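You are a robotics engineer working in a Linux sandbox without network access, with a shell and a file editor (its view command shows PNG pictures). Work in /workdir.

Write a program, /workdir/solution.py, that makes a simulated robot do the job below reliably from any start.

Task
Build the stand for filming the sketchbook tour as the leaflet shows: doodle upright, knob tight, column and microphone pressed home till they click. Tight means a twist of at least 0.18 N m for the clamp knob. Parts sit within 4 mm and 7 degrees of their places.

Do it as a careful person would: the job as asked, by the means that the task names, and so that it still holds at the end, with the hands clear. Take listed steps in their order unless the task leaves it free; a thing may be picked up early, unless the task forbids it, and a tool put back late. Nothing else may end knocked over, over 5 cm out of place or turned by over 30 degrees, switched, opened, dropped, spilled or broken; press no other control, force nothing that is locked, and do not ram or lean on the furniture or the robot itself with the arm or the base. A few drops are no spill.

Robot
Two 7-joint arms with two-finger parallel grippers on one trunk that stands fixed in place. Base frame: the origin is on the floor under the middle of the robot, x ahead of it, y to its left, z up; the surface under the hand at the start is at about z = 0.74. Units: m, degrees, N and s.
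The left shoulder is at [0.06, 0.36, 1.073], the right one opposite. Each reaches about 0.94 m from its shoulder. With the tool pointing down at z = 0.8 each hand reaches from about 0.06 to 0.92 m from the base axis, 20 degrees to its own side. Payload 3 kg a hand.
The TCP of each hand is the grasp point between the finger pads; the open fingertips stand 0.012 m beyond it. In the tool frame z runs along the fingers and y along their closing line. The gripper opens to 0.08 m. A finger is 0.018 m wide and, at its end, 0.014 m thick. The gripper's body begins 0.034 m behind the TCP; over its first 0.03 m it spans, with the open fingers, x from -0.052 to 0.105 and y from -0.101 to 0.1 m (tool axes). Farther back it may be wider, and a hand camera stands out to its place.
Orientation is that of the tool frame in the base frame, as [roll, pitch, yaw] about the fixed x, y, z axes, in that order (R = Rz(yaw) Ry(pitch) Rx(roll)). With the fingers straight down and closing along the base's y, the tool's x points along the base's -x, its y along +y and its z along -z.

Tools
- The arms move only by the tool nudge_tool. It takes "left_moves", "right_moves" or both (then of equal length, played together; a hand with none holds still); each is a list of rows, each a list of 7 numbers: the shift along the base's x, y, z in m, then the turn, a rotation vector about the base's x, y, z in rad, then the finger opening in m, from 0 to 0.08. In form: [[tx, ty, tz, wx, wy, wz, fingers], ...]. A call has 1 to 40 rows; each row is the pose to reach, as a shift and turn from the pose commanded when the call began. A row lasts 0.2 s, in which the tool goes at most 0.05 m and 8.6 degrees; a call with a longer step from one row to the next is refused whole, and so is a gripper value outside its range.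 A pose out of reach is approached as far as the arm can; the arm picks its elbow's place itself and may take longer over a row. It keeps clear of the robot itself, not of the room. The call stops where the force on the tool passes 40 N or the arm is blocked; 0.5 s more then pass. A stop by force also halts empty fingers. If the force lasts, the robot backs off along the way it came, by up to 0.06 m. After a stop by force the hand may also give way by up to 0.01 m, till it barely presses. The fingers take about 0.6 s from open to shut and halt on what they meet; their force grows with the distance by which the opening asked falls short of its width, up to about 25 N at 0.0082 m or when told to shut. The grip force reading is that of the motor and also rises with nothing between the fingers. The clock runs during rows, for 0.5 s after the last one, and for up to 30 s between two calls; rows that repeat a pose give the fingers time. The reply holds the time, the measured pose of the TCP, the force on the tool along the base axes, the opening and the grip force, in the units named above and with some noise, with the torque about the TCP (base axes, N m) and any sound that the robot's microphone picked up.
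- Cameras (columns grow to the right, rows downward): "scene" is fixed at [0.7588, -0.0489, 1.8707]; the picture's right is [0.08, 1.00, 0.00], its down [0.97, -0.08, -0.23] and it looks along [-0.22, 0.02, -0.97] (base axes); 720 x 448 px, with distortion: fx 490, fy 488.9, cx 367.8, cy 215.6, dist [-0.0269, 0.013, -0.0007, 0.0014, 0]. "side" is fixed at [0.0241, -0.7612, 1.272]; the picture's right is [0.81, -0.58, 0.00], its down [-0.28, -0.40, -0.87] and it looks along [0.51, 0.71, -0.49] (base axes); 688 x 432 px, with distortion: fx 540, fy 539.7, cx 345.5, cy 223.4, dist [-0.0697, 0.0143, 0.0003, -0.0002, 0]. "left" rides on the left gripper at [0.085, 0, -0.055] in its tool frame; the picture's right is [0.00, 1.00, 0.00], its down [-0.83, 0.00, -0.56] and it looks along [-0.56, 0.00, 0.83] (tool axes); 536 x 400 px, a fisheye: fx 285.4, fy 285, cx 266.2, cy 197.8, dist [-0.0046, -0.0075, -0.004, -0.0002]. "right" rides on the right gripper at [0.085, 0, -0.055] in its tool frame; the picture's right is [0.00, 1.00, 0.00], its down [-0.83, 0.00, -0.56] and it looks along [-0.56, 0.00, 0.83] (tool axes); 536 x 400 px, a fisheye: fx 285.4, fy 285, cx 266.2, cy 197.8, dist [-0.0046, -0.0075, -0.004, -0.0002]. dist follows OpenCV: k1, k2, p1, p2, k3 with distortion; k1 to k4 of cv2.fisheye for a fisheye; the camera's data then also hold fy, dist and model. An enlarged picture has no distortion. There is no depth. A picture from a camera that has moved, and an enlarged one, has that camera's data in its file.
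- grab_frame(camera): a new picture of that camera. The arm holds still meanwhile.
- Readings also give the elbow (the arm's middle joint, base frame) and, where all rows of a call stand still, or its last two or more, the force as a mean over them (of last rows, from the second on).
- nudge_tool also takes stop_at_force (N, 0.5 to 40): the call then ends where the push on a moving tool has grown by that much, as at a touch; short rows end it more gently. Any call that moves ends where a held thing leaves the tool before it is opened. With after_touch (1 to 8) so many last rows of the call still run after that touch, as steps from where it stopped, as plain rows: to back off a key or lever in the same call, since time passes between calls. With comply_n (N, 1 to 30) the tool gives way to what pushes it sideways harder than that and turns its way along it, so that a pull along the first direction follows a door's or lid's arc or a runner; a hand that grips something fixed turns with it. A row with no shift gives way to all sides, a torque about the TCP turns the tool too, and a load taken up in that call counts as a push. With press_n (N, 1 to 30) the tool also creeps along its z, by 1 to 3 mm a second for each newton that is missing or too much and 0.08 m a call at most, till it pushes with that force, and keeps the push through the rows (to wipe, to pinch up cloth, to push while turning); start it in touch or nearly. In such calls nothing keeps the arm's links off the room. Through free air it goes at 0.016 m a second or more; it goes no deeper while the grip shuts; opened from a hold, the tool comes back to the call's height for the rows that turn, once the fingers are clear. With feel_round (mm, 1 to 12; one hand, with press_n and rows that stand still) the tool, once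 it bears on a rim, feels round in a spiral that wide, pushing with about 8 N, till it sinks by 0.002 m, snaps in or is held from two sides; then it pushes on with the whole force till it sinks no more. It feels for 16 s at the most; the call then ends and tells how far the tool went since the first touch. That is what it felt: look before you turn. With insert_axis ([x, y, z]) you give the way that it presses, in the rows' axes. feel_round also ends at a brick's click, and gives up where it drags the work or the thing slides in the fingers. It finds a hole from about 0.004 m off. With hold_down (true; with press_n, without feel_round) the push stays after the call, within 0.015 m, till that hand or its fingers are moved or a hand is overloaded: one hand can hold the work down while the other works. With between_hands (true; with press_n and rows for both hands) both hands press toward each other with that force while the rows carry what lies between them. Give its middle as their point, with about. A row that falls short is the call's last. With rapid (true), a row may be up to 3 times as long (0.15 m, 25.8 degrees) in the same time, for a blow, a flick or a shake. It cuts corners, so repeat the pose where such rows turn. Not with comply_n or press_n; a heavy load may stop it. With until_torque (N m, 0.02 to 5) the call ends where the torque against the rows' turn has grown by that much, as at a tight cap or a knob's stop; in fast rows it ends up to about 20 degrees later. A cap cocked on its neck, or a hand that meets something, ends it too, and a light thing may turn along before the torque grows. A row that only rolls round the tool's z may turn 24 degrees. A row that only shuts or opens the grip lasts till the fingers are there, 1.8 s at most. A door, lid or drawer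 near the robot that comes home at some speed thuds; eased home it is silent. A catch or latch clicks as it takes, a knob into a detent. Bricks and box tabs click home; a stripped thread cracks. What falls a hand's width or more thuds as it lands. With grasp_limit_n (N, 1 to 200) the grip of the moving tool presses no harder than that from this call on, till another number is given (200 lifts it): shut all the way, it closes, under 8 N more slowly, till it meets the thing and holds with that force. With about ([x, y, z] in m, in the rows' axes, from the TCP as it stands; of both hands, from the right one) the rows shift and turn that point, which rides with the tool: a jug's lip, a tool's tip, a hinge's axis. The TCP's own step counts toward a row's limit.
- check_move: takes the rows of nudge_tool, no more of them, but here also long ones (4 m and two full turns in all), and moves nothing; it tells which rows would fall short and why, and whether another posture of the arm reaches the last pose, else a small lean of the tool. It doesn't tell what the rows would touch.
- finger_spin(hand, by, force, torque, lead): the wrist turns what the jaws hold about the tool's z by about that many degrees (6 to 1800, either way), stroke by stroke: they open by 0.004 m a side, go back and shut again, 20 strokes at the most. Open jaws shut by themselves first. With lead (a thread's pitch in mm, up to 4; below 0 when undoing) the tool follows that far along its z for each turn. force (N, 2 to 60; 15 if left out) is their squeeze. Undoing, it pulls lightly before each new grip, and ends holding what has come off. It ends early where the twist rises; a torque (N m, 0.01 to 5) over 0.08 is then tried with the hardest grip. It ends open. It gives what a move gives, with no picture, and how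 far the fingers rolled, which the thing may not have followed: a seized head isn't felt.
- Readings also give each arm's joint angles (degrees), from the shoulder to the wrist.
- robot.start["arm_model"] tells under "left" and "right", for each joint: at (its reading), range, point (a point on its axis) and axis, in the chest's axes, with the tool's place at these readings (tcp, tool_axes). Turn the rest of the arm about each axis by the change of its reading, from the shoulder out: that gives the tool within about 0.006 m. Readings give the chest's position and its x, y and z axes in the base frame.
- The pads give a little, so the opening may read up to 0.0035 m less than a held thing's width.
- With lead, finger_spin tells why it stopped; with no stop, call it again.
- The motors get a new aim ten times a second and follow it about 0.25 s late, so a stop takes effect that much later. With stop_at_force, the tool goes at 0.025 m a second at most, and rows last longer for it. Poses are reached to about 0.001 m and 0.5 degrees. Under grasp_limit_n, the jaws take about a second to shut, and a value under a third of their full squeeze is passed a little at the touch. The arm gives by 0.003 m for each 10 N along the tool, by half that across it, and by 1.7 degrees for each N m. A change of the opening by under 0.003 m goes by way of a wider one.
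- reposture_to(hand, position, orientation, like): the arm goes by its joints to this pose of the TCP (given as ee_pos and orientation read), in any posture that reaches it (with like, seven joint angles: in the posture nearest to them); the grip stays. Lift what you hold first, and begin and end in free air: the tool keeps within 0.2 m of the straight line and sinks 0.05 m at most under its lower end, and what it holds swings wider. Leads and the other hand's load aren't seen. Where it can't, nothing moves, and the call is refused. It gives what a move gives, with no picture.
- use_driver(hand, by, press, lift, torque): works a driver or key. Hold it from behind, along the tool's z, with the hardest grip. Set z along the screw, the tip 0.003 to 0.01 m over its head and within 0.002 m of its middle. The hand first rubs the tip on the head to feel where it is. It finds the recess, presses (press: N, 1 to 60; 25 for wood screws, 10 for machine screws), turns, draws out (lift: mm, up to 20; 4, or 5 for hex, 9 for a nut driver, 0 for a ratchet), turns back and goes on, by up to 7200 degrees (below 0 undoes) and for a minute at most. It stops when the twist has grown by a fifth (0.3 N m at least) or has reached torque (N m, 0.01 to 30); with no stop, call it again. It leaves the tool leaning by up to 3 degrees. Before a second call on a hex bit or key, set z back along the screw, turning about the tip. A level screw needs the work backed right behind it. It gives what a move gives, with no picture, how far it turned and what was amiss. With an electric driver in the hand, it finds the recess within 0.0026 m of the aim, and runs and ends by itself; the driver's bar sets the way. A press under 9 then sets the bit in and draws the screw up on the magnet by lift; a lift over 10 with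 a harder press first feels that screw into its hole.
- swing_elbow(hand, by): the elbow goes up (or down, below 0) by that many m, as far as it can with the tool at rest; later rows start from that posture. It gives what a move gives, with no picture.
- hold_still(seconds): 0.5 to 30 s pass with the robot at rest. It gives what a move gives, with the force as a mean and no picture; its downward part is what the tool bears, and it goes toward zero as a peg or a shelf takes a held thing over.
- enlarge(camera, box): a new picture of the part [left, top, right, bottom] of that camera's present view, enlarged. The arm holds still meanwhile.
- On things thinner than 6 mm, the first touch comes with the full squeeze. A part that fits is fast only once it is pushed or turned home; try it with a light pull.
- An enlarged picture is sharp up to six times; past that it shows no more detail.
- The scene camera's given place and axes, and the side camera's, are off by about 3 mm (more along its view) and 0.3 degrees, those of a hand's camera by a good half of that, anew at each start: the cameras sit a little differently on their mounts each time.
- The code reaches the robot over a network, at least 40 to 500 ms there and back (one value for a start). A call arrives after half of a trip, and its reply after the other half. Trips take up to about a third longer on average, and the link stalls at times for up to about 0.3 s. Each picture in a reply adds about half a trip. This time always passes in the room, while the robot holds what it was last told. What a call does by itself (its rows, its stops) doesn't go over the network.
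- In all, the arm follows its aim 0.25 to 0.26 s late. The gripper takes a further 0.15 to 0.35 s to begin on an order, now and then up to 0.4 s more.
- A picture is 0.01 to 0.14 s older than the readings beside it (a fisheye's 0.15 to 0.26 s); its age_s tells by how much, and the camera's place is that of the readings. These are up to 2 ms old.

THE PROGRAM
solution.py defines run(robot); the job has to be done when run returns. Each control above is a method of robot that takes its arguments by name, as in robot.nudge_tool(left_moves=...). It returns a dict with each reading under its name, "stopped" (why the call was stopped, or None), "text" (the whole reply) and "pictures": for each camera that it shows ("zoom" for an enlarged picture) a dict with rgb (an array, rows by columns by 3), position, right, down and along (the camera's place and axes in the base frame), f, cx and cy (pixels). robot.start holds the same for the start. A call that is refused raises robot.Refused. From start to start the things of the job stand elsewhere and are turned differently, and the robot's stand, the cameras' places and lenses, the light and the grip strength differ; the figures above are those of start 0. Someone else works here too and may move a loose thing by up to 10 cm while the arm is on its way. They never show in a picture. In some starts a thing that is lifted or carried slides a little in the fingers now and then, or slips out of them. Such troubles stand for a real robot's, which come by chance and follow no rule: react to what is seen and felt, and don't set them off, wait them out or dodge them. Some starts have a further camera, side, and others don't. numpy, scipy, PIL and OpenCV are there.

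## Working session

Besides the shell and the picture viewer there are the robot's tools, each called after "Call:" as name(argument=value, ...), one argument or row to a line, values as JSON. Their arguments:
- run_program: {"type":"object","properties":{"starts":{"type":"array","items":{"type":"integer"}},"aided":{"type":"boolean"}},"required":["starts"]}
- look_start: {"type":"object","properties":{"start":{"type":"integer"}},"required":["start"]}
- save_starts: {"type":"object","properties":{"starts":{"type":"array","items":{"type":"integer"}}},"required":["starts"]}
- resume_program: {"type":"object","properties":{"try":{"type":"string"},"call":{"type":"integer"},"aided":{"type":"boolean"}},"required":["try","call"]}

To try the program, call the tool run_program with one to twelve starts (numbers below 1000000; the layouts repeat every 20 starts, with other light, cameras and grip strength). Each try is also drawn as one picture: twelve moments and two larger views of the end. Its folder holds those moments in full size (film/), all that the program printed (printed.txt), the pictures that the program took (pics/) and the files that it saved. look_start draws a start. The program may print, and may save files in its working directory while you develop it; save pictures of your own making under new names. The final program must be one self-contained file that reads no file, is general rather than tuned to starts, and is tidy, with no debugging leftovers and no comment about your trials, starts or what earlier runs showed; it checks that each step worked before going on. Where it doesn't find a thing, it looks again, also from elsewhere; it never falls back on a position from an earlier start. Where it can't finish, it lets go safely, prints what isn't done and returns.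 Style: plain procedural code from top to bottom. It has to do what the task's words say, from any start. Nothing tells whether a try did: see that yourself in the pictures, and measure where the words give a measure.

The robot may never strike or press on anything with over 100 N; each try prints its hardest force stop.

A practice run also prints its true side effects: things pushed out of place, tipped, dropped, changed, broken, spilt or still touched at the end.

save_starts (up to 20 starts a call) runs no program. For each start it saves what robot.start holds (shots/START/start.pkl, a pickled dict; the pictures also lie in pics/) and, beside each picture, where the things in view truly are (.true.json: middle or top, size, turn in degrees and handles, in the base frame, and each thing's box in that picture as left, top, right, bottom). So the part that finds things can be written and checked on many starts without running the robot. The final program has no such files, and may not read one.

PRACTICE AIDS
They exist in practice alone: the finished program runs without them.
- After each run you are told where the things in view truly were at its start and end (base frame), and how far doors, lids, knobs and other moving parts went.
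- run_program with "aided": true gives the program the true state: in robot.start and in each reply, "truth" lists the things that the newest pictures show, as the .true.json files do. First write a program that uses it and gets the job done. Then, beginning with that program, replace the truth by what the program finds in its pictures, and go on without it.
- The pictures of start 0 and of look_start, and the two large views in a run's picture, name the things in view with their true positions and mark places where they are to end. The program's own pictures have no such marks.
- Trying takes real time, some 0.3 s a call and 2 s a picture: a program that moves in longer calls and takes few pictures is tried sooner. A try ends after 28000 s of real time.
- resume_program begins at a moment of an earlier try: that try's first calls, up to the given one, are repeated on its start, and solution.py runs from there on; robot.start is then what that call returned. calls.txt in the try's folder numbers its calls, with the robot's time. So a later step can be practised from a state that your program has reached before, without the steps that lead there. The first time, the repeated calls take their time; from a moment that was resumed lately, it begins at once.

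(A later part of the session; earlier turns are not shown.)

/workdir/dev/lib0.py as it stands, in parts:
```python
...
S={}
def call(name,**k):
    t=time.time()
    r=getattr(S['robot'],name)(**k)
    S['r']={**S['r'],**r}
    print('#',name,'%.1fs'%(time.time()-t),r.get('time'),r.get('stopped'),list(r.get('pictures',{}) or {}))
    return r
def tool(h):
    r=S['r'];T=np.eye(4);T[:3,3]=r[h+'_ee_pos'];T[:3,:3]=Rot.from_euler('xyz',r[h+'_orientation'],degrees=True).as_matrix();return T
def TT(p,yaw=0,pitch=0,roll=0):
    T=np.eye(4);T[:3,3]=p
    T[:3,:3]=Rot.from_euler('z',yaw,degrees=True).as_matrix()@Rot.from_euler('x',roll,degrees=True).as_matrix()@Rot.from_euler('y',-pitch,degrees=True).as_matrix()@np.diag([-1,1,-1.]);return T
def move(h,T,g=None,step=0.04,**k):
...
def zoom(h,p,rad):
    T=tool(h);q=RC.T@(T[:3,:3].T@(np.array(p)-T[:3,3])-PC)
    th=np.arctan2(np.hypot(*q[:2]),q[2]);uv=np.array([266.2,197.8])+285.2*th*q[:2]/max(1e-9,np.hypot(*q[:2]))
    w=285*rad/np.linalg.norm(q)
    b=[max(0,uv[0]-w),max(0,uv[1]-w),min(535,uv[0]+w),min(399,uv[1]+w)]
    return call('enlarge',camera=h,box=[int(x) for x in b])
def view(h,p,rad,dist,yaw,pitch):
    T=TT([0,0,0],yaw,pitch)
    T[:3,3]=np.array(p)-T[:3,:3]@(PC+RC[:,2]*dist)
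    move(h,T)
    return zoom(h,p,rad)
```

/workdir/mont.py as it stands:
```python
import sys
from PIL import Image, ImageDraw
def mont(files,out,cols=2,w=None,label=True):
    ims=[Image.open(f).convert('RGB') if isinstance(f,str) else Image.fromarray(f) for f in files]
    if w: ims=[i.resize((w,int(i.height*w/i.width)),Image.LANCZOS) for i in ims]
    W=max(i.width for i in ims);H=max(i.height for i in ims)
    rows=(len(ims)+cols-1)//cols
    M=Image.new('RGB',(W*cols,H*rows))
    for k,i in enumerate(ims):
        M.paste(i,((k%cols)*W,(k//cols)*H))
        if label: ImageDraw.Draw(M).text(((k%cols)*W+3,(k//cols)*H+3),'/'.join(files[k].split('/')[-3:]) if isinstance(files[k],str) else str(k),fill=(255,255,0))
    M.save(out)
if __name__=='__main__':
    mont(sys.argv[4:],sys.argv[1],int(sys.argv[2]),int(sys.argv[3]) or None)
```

Call:
run_program(
  starts=[0],
)

```text
start 0: the program ran to its end; ended at 7 s after 10 calls; force stops 0; side effects: none; picture: runs/003_start0/film.png
truly, at the start (base frame, m): long spacer middle [0.561, -0.319, 0.776], turned -41.0 degrees; ring light middle [0.566, 0.39, 0.757], turned -102.0 degrees; short spacer middle [0.44, -0.028, 0.758], turned 33.0 degrees; camera arm middle [0.838, -0.179, 0.751], turned -4.0 degrees; small camera middle [0.45, 0.059, 0.758], turned 30.0 degrees; battery pack middle [0.459, 0.264, 0.762], turned -116.0 degrees; book rest middle [0.507, -0.427, 0.75], turned -162.0 degrees; open doodle book middle [0.446, -0.282, 0.758], turned -93.0 degrees; square column middle [0.682, 0.335, 0.763], turned -92.0 degrees; clamp knob middle [0.586, -0.129, 0.755], turned -142.0 degrees; microphone middle [0.618, -0.191, 0.767], turned 24.0 degrees; stand parts board middle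 [0.549, -0.216, 0.747], turned -93.0 degrees; filming stand base middle [0.61, 0.05, 0.762], turned -90.0 degrees; stand parts board middle [0.572, 0.327, 0.749], turned -89.0 degrees; filming stand leaflet middle [0.842, 0.136, 0.873], turned -85.0 degrees; yellow t-shirt middle [0.761, -0.528, 0.777], its own corners (two of the hem, then the upper outer ends) [[0.68, -0.484, 0.742], [0.848, -0.459, 0.752], [0.826, -0.514, 0.741], [0.726, -0.529, 0.741]], the middle of its top edge [0.848, -0.589, 0.746], 19% lying open
truly, at the end (base frame, m): long spacer middle [0.561, -0.319, 0.776], turned -41.0 degrees; ring light middle [0.566, 0.39, 0.757], turned -102.0 degrees; short spacer middle [0.44, -0.028, 0.758], turned 33.0 degrees; camera arm middle [0.838, -0.179, 0.751], turned -4.0 degrees; small camera middle [0.45, 0.059, 0.758], turned 30.0 degrees; battery pack middle [0.459, 0.264, 0.762], turned -116.0 degrees; book rest middle [0.507, -0.427, 0.75], turned -162.0 degrees; open doodle book middle [0.446, -0.282, 0.758], turned -93.0 degrees; square column middle [0.682, 0.335, 0.763], turned -92.0 degrees; clamp knob middle [0.586, -0.129, 0.755], turned -142.0 degrees; microphone middle [0.618, -0.191, 0.767], turned 24.0 degrees; filming stand base middle [0.61, 0.05, 0.762], turned -90.0 degrees; filming stand leaflet middle [0.842, 0.136, 0.873], turned -85.0 degrees; stand parts board middle [0.572, 0.327, 0.749], turned -89.0 degrees; stand parts board middle [0.549, -0.216, 0.747], turned -93.0 degrees; yellow t-shirt middle [0.761, -0.528, 0.777], its own corners (two of the hem, then the upper outer ends) [[0.68, -0.484, 0.742], [0.848, -0.459, 0.752], [0.826, -0.514, 0.741], [0.726, -0.529, 0.741]], the middle of its top edge [0.848, -0.589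, 0.746], 19% lying open
/workdir/runs/003_start0 ['.link', 'solution.py', 'printed.txt', 'pics'] True
# nudge_tool 0.8s 1.8 None []
   err [0.9 0.1 0. ] [0.  0.  0.1] [-4.9, -24.5, -7.7, 146.9, -3.7, 57.4, -10.0] [-0.2, 0.7, -1.5] 0.0803
time: 1.8
left_ee_pos: [0.5069, 0.1538, 1.0425]
left_orientation: [180.0, 0.0, 180.0]
left_wrist_force: [0.1, -0.8, 0.2]
left_ft_torque: [-0.02, -0.01, 0.02]
left_opening: 0.0802
left_finger_force: 0.1
left_joint angles: [19.3, -7.6, 5.3, 131.8, 0.8, 55.8, 24.2]
left_elbow: [0.0946, 0.3392, 1.398]
right_ee_pos: [0.4509, -0.4499, 1.05]
right_orientation: [180.0, 0.0, -179.9]
right_wrist_force: [-0.2, 0.7, -1.5]
right_ft_torque: [-0.01, 0.03, 0.0]
right_opening: 0.0803
right_finger_force: 0.1
right_joint angles: [-4.9, -24.5, -7.7, 146.9, -3.7, 57.4, -10.0]
right_elbow: [0.0014, -0.3659, 1.3932]
right joints allow a turn about the tool's z of: [180.0, -240.0]
chest position: [0.0, 0.0, 1.0731]
chest axes: [[1.0, -0.0001, 0.0], [0.0001, 1.0, 0.0], [0.0, 0.0, 1.0]]
['stopped', 'text', 'time', 'left_ee_pos', 'left_orientation', 'left_wrist_force', 'left_ft_torque', 'left_opening', 'left_finger_force', 'left_joint angles', 'left_elbow', 'right_ee_pos', 'right_orientation', 'right_wrist_force', 'right_ft_torque', 'right_opening', 'right_finger_force', 'right_joint angles', 'right_elbow', "right joints allow a turn about the tool's z of", 'chest position', 'chest axes', 'pictures']
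{'stopped': None, 'text': 'right hand would fall short: row 1 (row 1: the arm is stretched; short by 0.04 m and 0.0 degrees; no clear posture reaches the last pose from here)', 'right hand would fall short': 'row 1 (row 1: the arm is stretched; short by 0.04 m and 0.0 degrees; no clear posture reaches the last pose from here)', 'pictures': {}}
{'stopped': None, 'text': 'every row is in reach', 'every row is in reach': '', 'pictures': {}}
# nudge_tool 0.7s 4.1 None []
   err [-0.5 -1.8 -0.6] [0.07 0.11 0.16] [25.7, 15.9, -5.1, 126.8, -68.2, 14.4, 90.0] [-0.1, -0.2, 0.3] 0.0802
# enlarge 0.7s None None ['zoom']
# enlarge 0.6s None None ['zoom']
# enlarge 0.6s None None ['zoom']
# enlarge 0.5s None None ['zoom']
# grab_frame 0.8s None None ['left']
# nudge_tool 0.8s 7.2 None []
   err [-0.8  1.9  0.5] [-0.18 -0.22 -0.1 ] [9.9, 11.5, 14.6, 115.0, -3.5, 53.6, 31.2] [-0.6, -0.1, 0.0] 0.0802
```

```bash
cd /workdir; cat runs/002*/printed.txt; ls runs/002*/pics
```

```text
cat: 'runs/002*/printed.txt': No such file or directory
ls: cannot access 'runs/002*/pics': No such file or directory
```

```bash
cd /workdir; ls runs/003*/pics; python3 -c "
from PIL import Image
import glob
fs=sorted(glob.glob('runs/003_start0/pics/*zoom.png'))
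ims=[Image.open(f).rotate(180) for f in fs]
W,H=ims[0].size;print([i.size for i in ims])
M=Image.new('RGB',(1080,1080))
for i,p in zip(ims,[(540,540),(0,540),(540,0),(0,0)]): M.paste(i,p)
M.save('/tmp/a.png')
"
```

```text
000_left.json
000_left.png
000_right.json
000_right.png
000_scene.json
000_scene.png
000_side.json
000_side.png
005_zoom.json
005_zoom.png
006_zoom.json
006_zoom.png
007_zoom.json
007_zoom.png
008_zoom.json
008_zoom.png
010_left.json
010_left.png
[(536, 536), (536, 536), (536, 536), (536, 536)]
```

View /tmp/a.png

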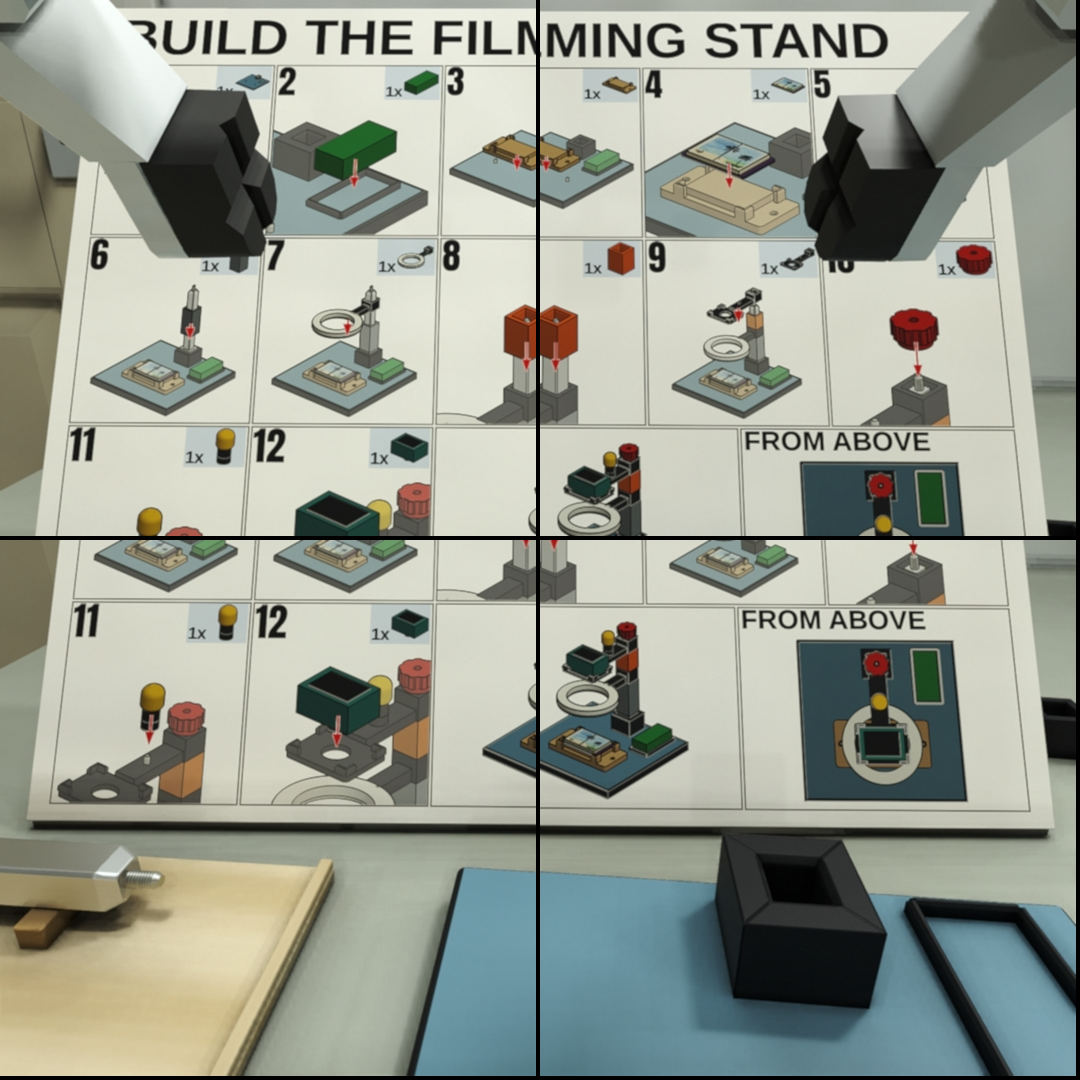

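```bash
cd /workdir; cat > dev/e2.py <<'E'
def run(robot):
    S['robot']=robot;S['r']=robot.start
    tr={t['name']:t for t in robot.start['truth']}
    out=[]
    first=tr['camera arm']['centre'][0]>0.8
    def shots(h,n,p,rad,dist,vs):
        for yaw,pitch in vs:
            r=view(h,p,rad,dist,yaw,pitch)
            out.append((n,h,tool(h),r['pictures']['zoom']))
        T=tool(h);T[2,3]=0.95;move(h,T)
    V=[(0,-34),(0,0),(-70,0),(70,0),(70,22),(0,22),(-70,22)]
    if first:
        move('left',TT([0.45,0.45,1.05]))
        for n,rad,d in [('book rest',0.07,0.19),('open doodle book',0.05,0.18),('long spacer',0.045,0.17),('microphone',0.03,0.16),('clamp knob',0.03,0.16),('short spacer',0.03,0.16)]:
            shots('right',n,tr[n]['centre'],rad,d,V)
        shots('right','base',[0.62,0.05,0.755],0.14,0.26,[(0,-34),(0,0),(60,0),(-30,0)])
        shots('right','socket',[0.68,0.03,0.77],0.06,0.18,[(0,-34),(0,0),(50,0)])
        move('right',TT([0.45,-0.45,1.05]))
        for n,rad,d in [('small camera',0.045,0.17),('battery pack',0.045,0.17),('ring light',0.09,0.2)]:
            shots('left',n,tr[n]['centre'],rad,d,V)
        shots('left','square column',tr['square column']['centre'],0.1,0.2,[(0,-34),(0,0),(-40,0)])
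        shots('left','column top',[0.68,0.26,0.763],0.03,0.17,[(0,-34),(0,0)])
        shots('left','column foot',[0.684,0.41,0.763],0.03,0.17,[(0,-34),(0,0),(-50,0)])
        shots('left','base',[0.62,0.05,0.755],0.14,0.26,[(0,-34),(0,0),(-60,0),(30,0)])
        for k in range(1):
            move('left',TT([0.5,0.3,1.1]),0.0)
            out.append(('fingers','left',tool('left'),call('enlarge',camera='left',box=[200,240,330,370])['pictures']['zoom']))
            move('left',TT([0.5,0.3,1.1]),0.03)
            out.append(('fingers','left',tool('left'),call('enlarge',camera='left',box=[200,240,330,370])['pictures']['zoom']))
            move('left',TT([0.5,0.2,1.0],-90,80),0.04)
            move('right',TT([0.5,-0.1,1.0],90,50),0.08)
            out.append(('fingers','right',tool('right'),zoom('right',[0.5,0.2,1.0],0.13)['pictures']['zoom']))
            out.append(('fingers','right',tool('right'),zoom('right',[0.5,0.2,1.0],0.05)['pictures']['zoom']))
            print(tool('left'))
    else:
        move('left',TT([0.45,0.45,1.05]))
        shots('right','camera arm',tr['camera arm']['centre'],0.08,0.2,V)
    pickle.dump(out,open('views.pkl','wb'))
E
cat dev/lib0.py dev/e2.py > solution.py
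```

```text
(no output)
```

Call:
run_program(
  starts=[0,4],
  aided=true,
)

```text
start 0: the program ran to its end; ended at 272 s after 189 calls; force stops 0; side effects: none; picture: runs/004_start0/film.png
truly, at the start (base frame, m): long spacer middle [0.561, -0.319, 0.776], turned -41.0 degrees; ring light middle [0.566, 0.39, 0.757], turned -102.0 degrees; short spacer middle [0.44, -0.028, 0.758], turned 33.0 degrees; camera arm middle [0.838, -0.179, 0.751], turned -4.0 degrees; small camera middle [0.45, 0.059, 0.758], turned 30.0 degrees; battery pack middle [0.459, 0.264, 0.762], turned -116.0 degrees; book rest middle [0.507, -0.427, 0.75], turned -162.0 degrees; open doodle book middle [0.446, -0.282, 0.758], turned -93.0 degrees; square column middle [0.682, 0.335, 0.763], turned -92.0 degrees; clamp knob middle [0.586, -0.129, 0.755], turned -142.0 degrees; microphone middle [0.618, -0.191, 0.767], turned 24.0 degrees; stand parts board middle [0.549, -0.216, 0.747], turned -93.0 degrees; filming stand base middle [0.61, 0.05, 0.762], turned -90.0 degrees; stand parts board middle [0.572, 0.327, 0.749], turned -89.0 degrees; filming stand leaflet middle [0.842, 0.136, 0.873], turned -85.0 degrees; yellow t-shirt middle [0.761, -0.528, 0.777], its own corners (two of the hem, then the upper outer ends) [[0.68, -0.484, 0.742], [0.848, -0.459, 0.752], [0.826, -0.514, 0.741], [0.726, -0.529, 0.741]], the middle of its top edge [0.848, -0.589, 0.746], 19% lying open
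truly, at the end (base frame, m): long spacer middle [0.561, -0.319, 0.776], turned -41.0 degrees; ring light middle [0.566, 0.39, 0.757], turned -102.0 degrees; short spacer middle [0.44, -0.028, 0.758], turned 33.0 degrees; camera arm middle [0.838, -0.179, 0.751], turned -4.0 degrees; small camera middle [0.45, 0.059, 0.758], turned 30.0 degrees; battery pack middle [0.459, 0.264, 0.762], turned -116.0 degrees; book rest middle [0.507, -0.427, 0.75], turned -162.0 degrees; open doodle book middle [0.446, -0.282, 0.758], turned -93.0 degrees; square column middle [0.682, 0.335, 0.763], turned -92.0 degrees; clamp knob middle [0.586, -0.129, 0.755], turned -142.0 degrees; microphone middle [0.618, -0.191, 0.767], turned 24.0 degrees; stand parts board middle [0.549, -0.216, 0.747], turned -93.0 degrees; stand parts board middle [0.572, 0.327, 0.749], turned -89.0 degrees; filming stand base middle [0.61, 0.05, 0.762], turned -90.0 degrees; filming stand leaflet middle [0.842, 0.136, 0.873], turned -85.0 degrees
40.2, 31.6, 55.0, 109.6, -31.2, 55.3, 29.4] [0.5, 0.0, -0.6] 0.0802
# nudge_tool 0.9s 240.2 None []
   err [-0.1  0.4 -0.1] [-0.  -0.   0.1] [-19.1, 69.8, 34.9, 46.4, -30.5, 105.1, 6.8] [0.6, 0.2, 1.2] 0.0802
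# enlarge 1.0s None None ['zoom']
# nudge_tool 0.9s 242.4 None []
   err [ 2.  -0.9 -0.6] [ 0.1 -0.3  0.1] [-47.3, 40.8, 45.6, 110.2, -40.5, 46.1, 21.0] [-0.3, 0.4, 0.3] 0.0802
# enlarge 0.7s None None ['zoom']
# nudge_tool 1.0s 244.9 None []
   err [-0.8  0.9 -0.2] [ 0.22  0.05 -0.2 ] [-53.4, 45.8, 52.5, 108.7, -47.7, 50.6, -26.4] [0.0, -0.2, 0.2] 0.0802
# enlarge 0.8s None None ['zoom']
# nudge_tool 0.6s 246.7 None []
   err [ 1.  -2.  -1.1] [0.  0.  0.1] [-59.7, 37.8, 62.2, 108.0, -39.4, 59.1, -30.6] [0.0, -0.6, 0.4] 0.0802
# nudge_tool 1.2s 249.6 None []
   err [-1.3  3.7  2. ] [0.08 0.   0.04] [2.2, 64.6, 45.0, 49.9, -21.1, 105.5, 36.5] [-0.3, 0.7, -0.4] 0.0802
# enlarge 0.8s None None ['zoom']
# nudge_tool 0.8s 251.8 None []
   err [ 1.6 -1.9  0.4] [-0.2 -0.2  0.1] [-18.9, 30.1, 53.6, 116.9, -32.4, 48.7, 53.4] [0.6, -1.3, 0.4] 0.0802
# enlarge 0.7s None None ['zoom']
# nudge_tool 1.0s 254.6 None []
   err [-0.5  0.1 -0.8] [ 0.22  0.01 -0.5 ] [-32.7, 37.7, 63.3, 115.9, -42.9, 53.8, -6.7] [0.4, 0.1, 0.0] 0.0802
# enlarge 0.9s None None ['zoom']
# nudge_tool 1.3s 258.1 None []
   err [-0.4  0.1 -0.5] [0.  0.  0.4] [-9.8, 30.8, 47.1, 112.2, -29.5, 49.7, 83.5] [-0.6, -0.7, 0.3] 0.0802
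# enlarge 0.8s None None ['zoom']
# nudge_tool 0.5s 259.4 None []
   err [-0.1  0.6  1.2] [ 0.   0.  -0.1] [-11.6, 27.1, 49.4, 111.5, -25.8, 53.0, 81.0] [0.3, -0.2, 0.5] 0.0802
# nudge_tool 1.2s 262.1 None []
   err [-3.2  0.  -2.7] [-0.2 -0.3  0.1] [-35.5, -25.8, 39.0, 135.2, 17.7, 66.1, -6.6] [-0.7, 0.5, 0.0] 0.0002
# enlarge 0.8s None None ['zoom']
# nudge_tool 0.5s 263.5 None []
   err [ 1.2 -0.5  0.6] [0.4 0.3 0.1] [-36.0, -24.8, 39.6, 133.7, 16.5, 67.1, -5.7] [0.3, 0.9, 0.3] 0.0301
# enlarge 0.7s None None ['zoom']
# nudge_tool 1.8s 267.8 None []
   err [ 2.2 -0.1  1. ] [-0.31 -0.3  -0.13] [-8.9, 5.4, 4.3, 140.7, 80.4, 84.3, -146.2] [0.4, -0.9, 0.9] 0.04
# nudge_tool 1.7s 271.3 None []
   err [2.3 2.3 1.4] [-0.3  -0.06  0.02] [139.1, 5.5, -120.0, 139.0, 73.8, 53.5, -123.2] [0.1, 0.3, 0.2] 0.0803
# enlarge 1.1s None None ['zoom']
# enlarge 0.8s None None ['zoom']
[[ 0.00441054  0.99998933 -0.0013712   0.5021    ]
 [ 0.16843164 -0.0020945  -0.98571111  0.1997    ]
 [-0.98570347  0.00411656 -0.16843908  1.0009    ]
 [ 0.          0.          0.          1.        ]]

start 4: the program ran to its end; ended at 25 s after 16 calls; force stops 0; side effects: none; picture: runs/004_start4/film.png
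truly, at the start (base frame, m): long spacer middle [0.416, -0.263, 0.776], turned 30.0 degrees; ring light middle [0.48, 0.315, 0.757], turned -93.0 degrees; short spacer middle [0.558, -0.381, 0.763], turned -167.0 degrees; camera arm middle [0.527, -0.266, 0.757], turned 14.0 degrees; small camera middle [0.725, 0.281, 0.758], turned 68.0 degrees; battery pack middle [0.371, 0.015, 0.75], turned -124.0 degrees; book rest middle [0.439, -0.475, 0.75], turned -21.0 degrees; open doodle book middle [0.41, -0.345, 0.758], turned -90.0 degrees; square column middle [0.624, 0.257, 0.763], turned -109.0 degrees; clamp knob middle [0.338, -0.152, 0.749], turned 79.0 degrees; microphone middle [0.632, -0.247, 0.767], turned 28.0 degrees; filming stand base middle [0.56, 0.0, 0.762], turned -90.0 degrees; stand parts board middle [0.514, 0.256, 0.749], turned -93.0 degrees; stand parts board middle [0.51, -0.275, 0.747], turned -90.0 degrees; filming stand leaflet middle [0.824, -0.05, 0.873], turned -88.0 degrees; yellow t-shirt middle [0.711, -0.578, 0.777], its own corners (two of the hem, then the upper outer ends) [[0.63, -0.534, 0.742], [0.798, -0.509, 0.752], [0.776, -0.564, 0.741], [0.676, -0.579, 0.741]], the middle of its top edge [0.798, -0.639, 0.746], 19% lying open
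truly, at the end (base frame, m): long spacer middle [0.416, -0.263, 0.776], turned 30.0 degrees; ring light middle [0.48, 0.315, 0.757], turned -93.0 degrees; short spacer middle [0.558, -0.381, 0.763], turned -167.0 degrees; camera arm middle [0.527, -0.266, 0.757], turned 14.0 degrees; small camera middle [0.725, 0.281, 0.758], turned 68.0 degrees; battery pack middle [0.371, 0.015, 0.75], turned -124.0 degrees; book rest middle [0.439, -0.475, 0.75], turned -21.0 degrees; open doodle book middle [0.41, -0.345, 0.758], turned -90.0 degrees; square column middle [0.624, 0.257, 0.763], turned -109.0 degrees; clamp knob middle [0.338, -0.152, 0.749], turned 79.0 degrees; microphone middle [0.632, -0.247, 0.767], turned 28.0 degrees; stand parts board middle [0.51, -0.275, 0.747], turned -90.0 degrees; filming stand base middle [0.56, 0.0, 0.762], turned -90.0 degrees; stand parts board middle [0.514, 0.256, 0.749], turned -93.0 degrees; filming stand leaflet middle [0.824, -0.05, 0.873], turned -88.0 degrees
# nudge_tool 1.1s 2.8 None []
   err [ 0.3 -1.8 -2.9] [-0. -0.  0.] [2.5, -25.0, -14.7, 147.3, -7.3, 57.2, -6.9] [0.0, 0.5, 0.1] 0.08
# nudge_tool 0.9s 5.0 None []
   err [-0.3 -0.7  1.9] [-0.08  0.   -0.14] [3.0, 30.1, 6.2, 106.1, 2.2, 77.6, 8.4] [0.8, 0.0, -0.1] 0.0801
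# enlarge 0.8s None None ['zoom']
# nudge_tool 0.9s 7.0 None []
   err [-1.6  1.8 -0.8] [ 0.1  0.1 -0. ] [5.4, 5.8, 6.7, 147.4, -1.2, 26.9, 13.1] [-0.2, 0.3, -0.5] 0.0801
# enlarge 0.7s None None ['zoom']
# nudge_tool 1.1s 9.8 None []
   err [ 1.  -0.7 -1.9] [0.06 0.13 0.  ] [13.6, 9.2, 0.9, 142.5, -0.2, 28.4, 84.6] [-0.1, -0.4, -0.5] 0.0801
# enlarge 1.1s None None ['zoom']
# nudge_tool 1.6s 14.4 None []
   err [ 0.7 -0.3  1. ] [0.44 0.05 0.  ] [-4.6, 7.6, 12.6, 144.7, -2.7, 28.0, -59.8] [0.6, -0.5, -0.9] 0.0801
# enlarge 1.0s None None ['zoom']
# nudge_tool 0.6s 16.0 None []
   err [0.3 0.9 1.3] [-0.1  -0.26 -0.31] [-21.3, 8.6, 24.4, 148.7, 50.0, 21.8, -113.8] [-0.3, 0.5, 0.2] 0.0801
# enlarge 0.6s None None ['zoom']
# nudge_tool 1.1s 18.8 None []
   err [ 0.4 -1.6 -1.7] [0.19 0.1  0.17] [42.3, 13.8, -17.1, 140.4, 140.7, -8.3, -115.8] [-0.7, 0.2, 0.0] 0.0801
# enlarge 0.7s None None ['zoom']
# nudge_tool 1.7s 23.2 None []
   err [-0.9  1.2  0.7] [-0.    0.3  -0.01] [107.3, 58.8, -74.6, 137.6, 54.5, 45.0, 62.3] [0.8, 0.1, 0.1] 0.0801
# enlarge 0.9s None None ['zoom']
# nudge_tool 0.7s 24.8 None []
   err [-1.3  1.   0.6] [ 0.03 -0.09  0.14] [116.3, 57.3, -91.4, 137.8, 44.6, 55.7, 63.2] [0.8, -0.4, -0.3] 0.0801
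```

```bash
cd /workdir; ls runs
```

```text
001_start0
003_start0
004_start0
004_start4
```

```bash
cd /workdir; cat > dev/vw.py <<'E'
import pickle,sys
sys.path.insert(0,'/workdir')
from mont import mont
V=pickle.load(open('/workdir/runs/004_start0/views.pkl','rb'))+pickle.load(open('/workdir/runs/004_start4/views.pkl','rb'))
def sel(n): return [v for v in V if v[0]==n]
if __name__=='__main__':
    im=lambda n,ks:[sel(n)[k][3]['rgb'] for k in ks]
    mont(im('book rest',[0,1,4])+im('open doodle book',[0,5,4])+im('camera arm',[0,5,4]),'/tmp/a.png',3,500)
    mont(im('long spacer',[0,5])+im('microphone',[1,5])+im('clamp knob',[0,5])+im('small camera',[1,5])+im('battery pack',[4])+im('ring light',[0,4])+im('column top',[1])+im('column foot',[0,1])+im('socket',[0,2]),'/tmp/b.png',4,380)
    mont(im('fingers',[0,1,2,3]),'/tmp/c.png',2,500)
E
python3 dev/vw.py
```

```text
(no output)
```

View /tmp/a.png

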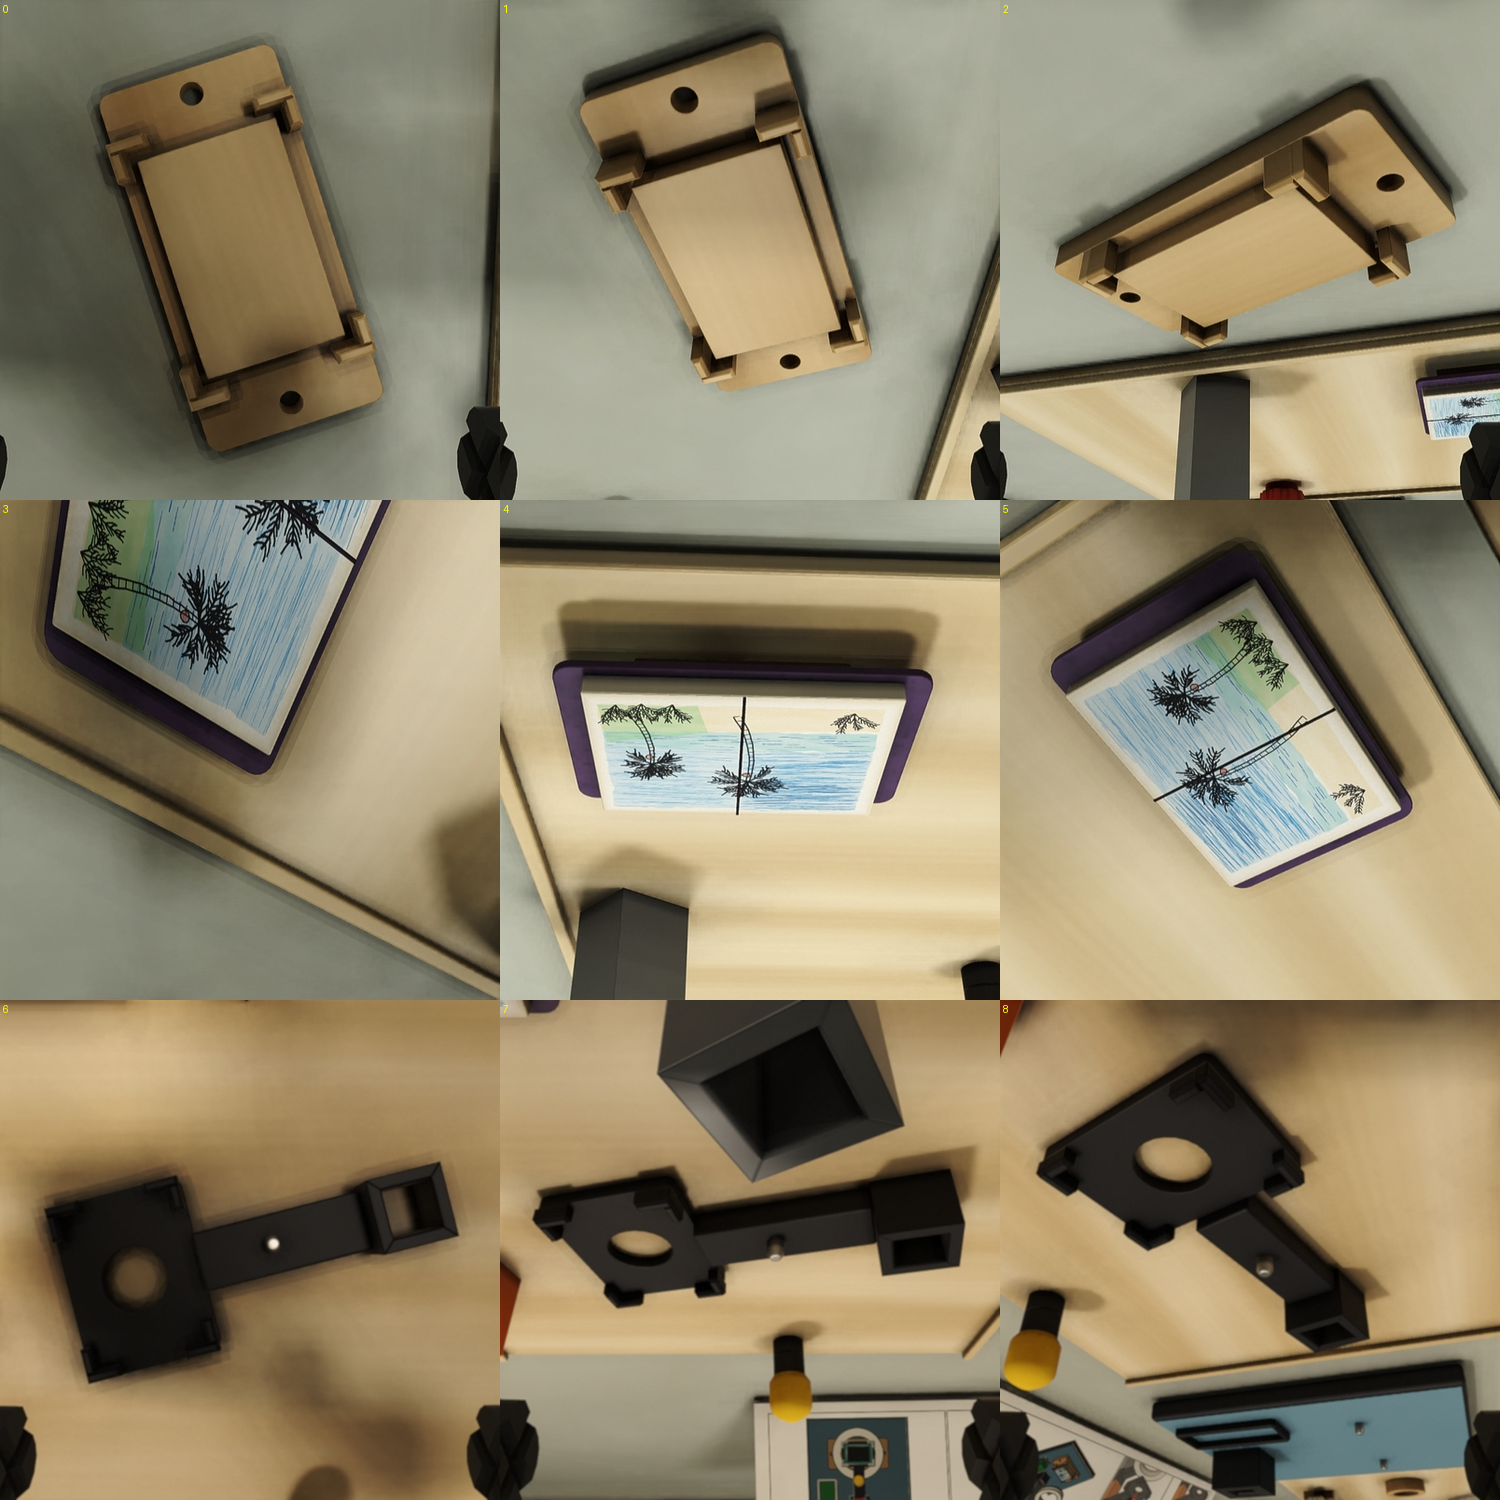

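View /tmp/b.png

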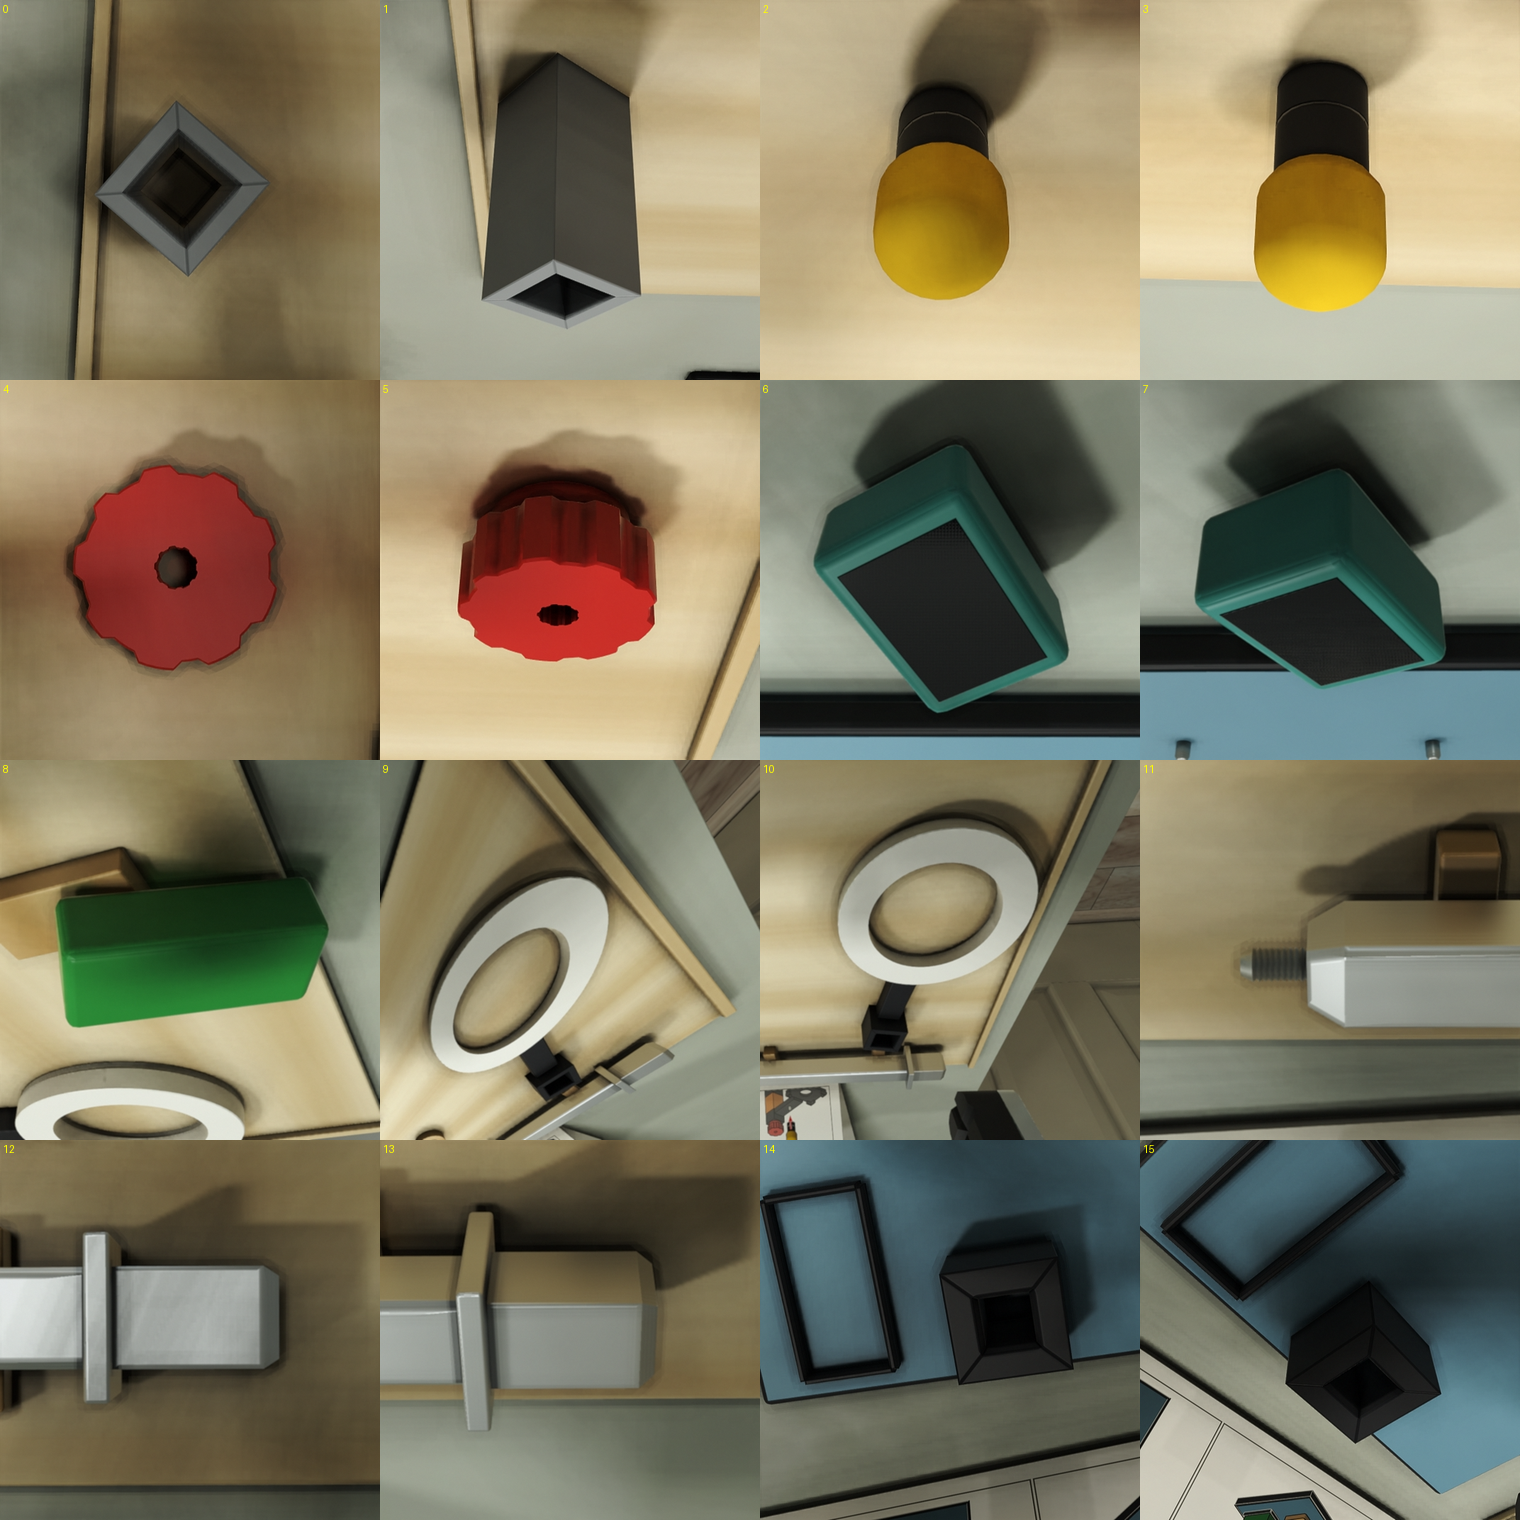

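View /tmp/c.png

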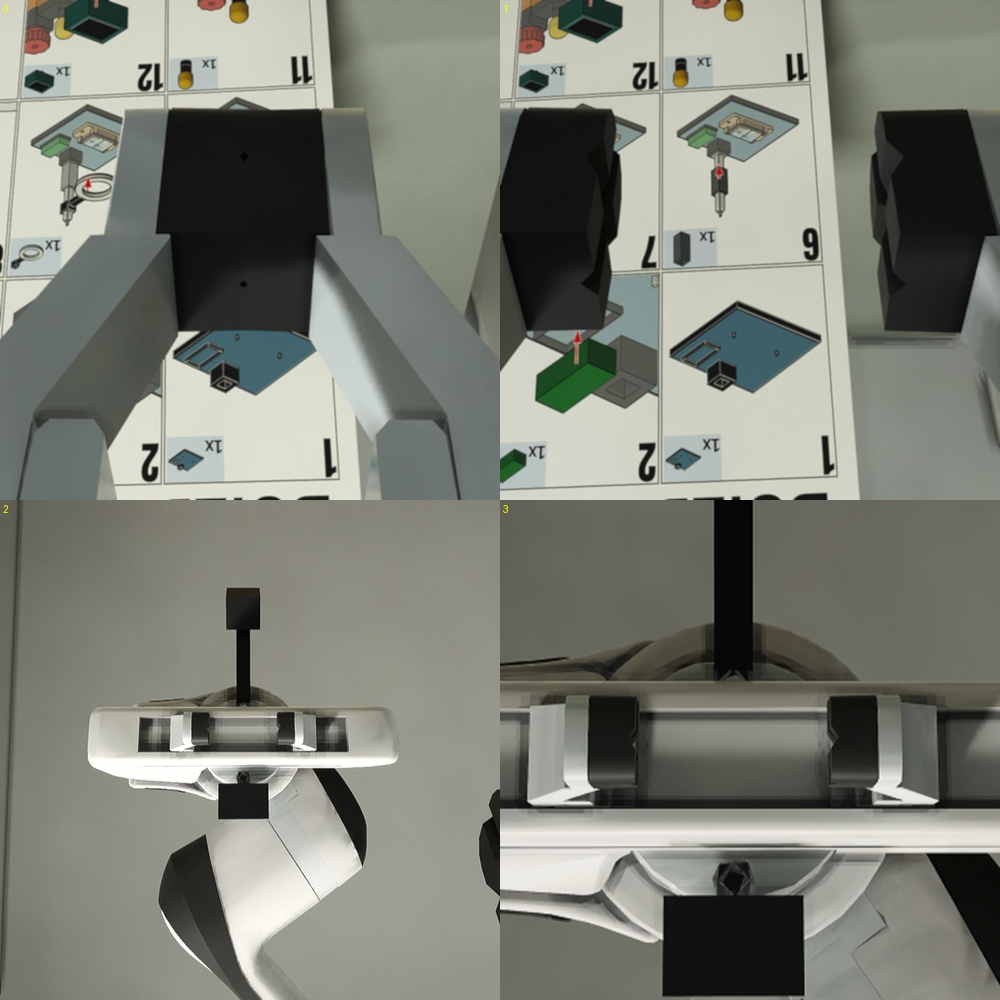

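```bash
cd /workdir; cat > dev/ortho.py <<'E'
import numpy as np,cv2,sys
sys.path.insert(0,'/workdir/dev')
from vw import *
def proj(p,X):
    d=X-p['position'];z=d@p['along']
    return np.stack([p['cx']+p['f']*(d@p['right'])/z,p['cy']+p['f']*(d@p['down'])/z],-1)
def ortho(p,o,ex,ey,a,b,s,gam=0.6,step=10):
    u,v=np.meshgrid(np.arange(-a*s,a*s)/s,np.arange(-b*s,b*s)/s)
    X=np.array(o)+(u[...,None]*ex+v[...,None]*ey)/1000
    m=proj(p,X).astype(np.float32)
    im=cv2.remap(p['rgb'],m,None,cv2.INTER_CUBIC)
    im=(255*(im/255.)**gam).astype(np.uint8);ov=im.copy()
    for k in range(-(a//step)*step,a+1,step):
        cv2.line(ov,(int((k+a)*s),0),(int((k+a)*s),im.shape[0]),(255,0,0) if k%50==0 else (0,255,255),1)
    for k in range(-(b//step)*step,b+1,step):
        cv2.line(ov,(0,int((k+b)*s)),(im.shape[1],int((k+b)*s)),(255,0,0) if k%50==0 else (0,255,255),1)
    return cv2.addWeighted(im,0.65,ov,0.35,0)
def ax(y):
    y=np.radians(y);return np.array([np.cos(y),np.sin(y),0]),np.array([np.sin(y),-np.cos(y),0])
if __name__=='__main__':
    a=ortho(sel('base')[0][3],[0.61,0.05,0.752],*ax(-90),110,110,3)
    b=ortho(sel('book rest')[0][3],[0.507,-0.427,0.752],*ax(-162),65,35,6)
    c=ortho(sel('camera arm')[0][3],[0.527,-0.266,0.754],*ax(104),75,40,5)
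    d=ortho(sel('ring light')[3][3],[0.566,0.39,0.758],*ax(-12),90,55,4)
    e=ortho(sel('square column')[0][3],[0.682,0.335,0.771],*ax(-89),100,25,7)
    M=np.zeros((1460,1460,3),np.uint8)
    M[:660,:660]=a;M[:420,670:1450]=b;M[430:830,670:1420]=c;M[660:1100,:660]=d[:,30:690];M[1105:1455,:1400]=e
    cv2.imwrite('/tmp/a.png',M[...,::-1])
E
python3 dev/ortho.py
```

```text
(no output)
```

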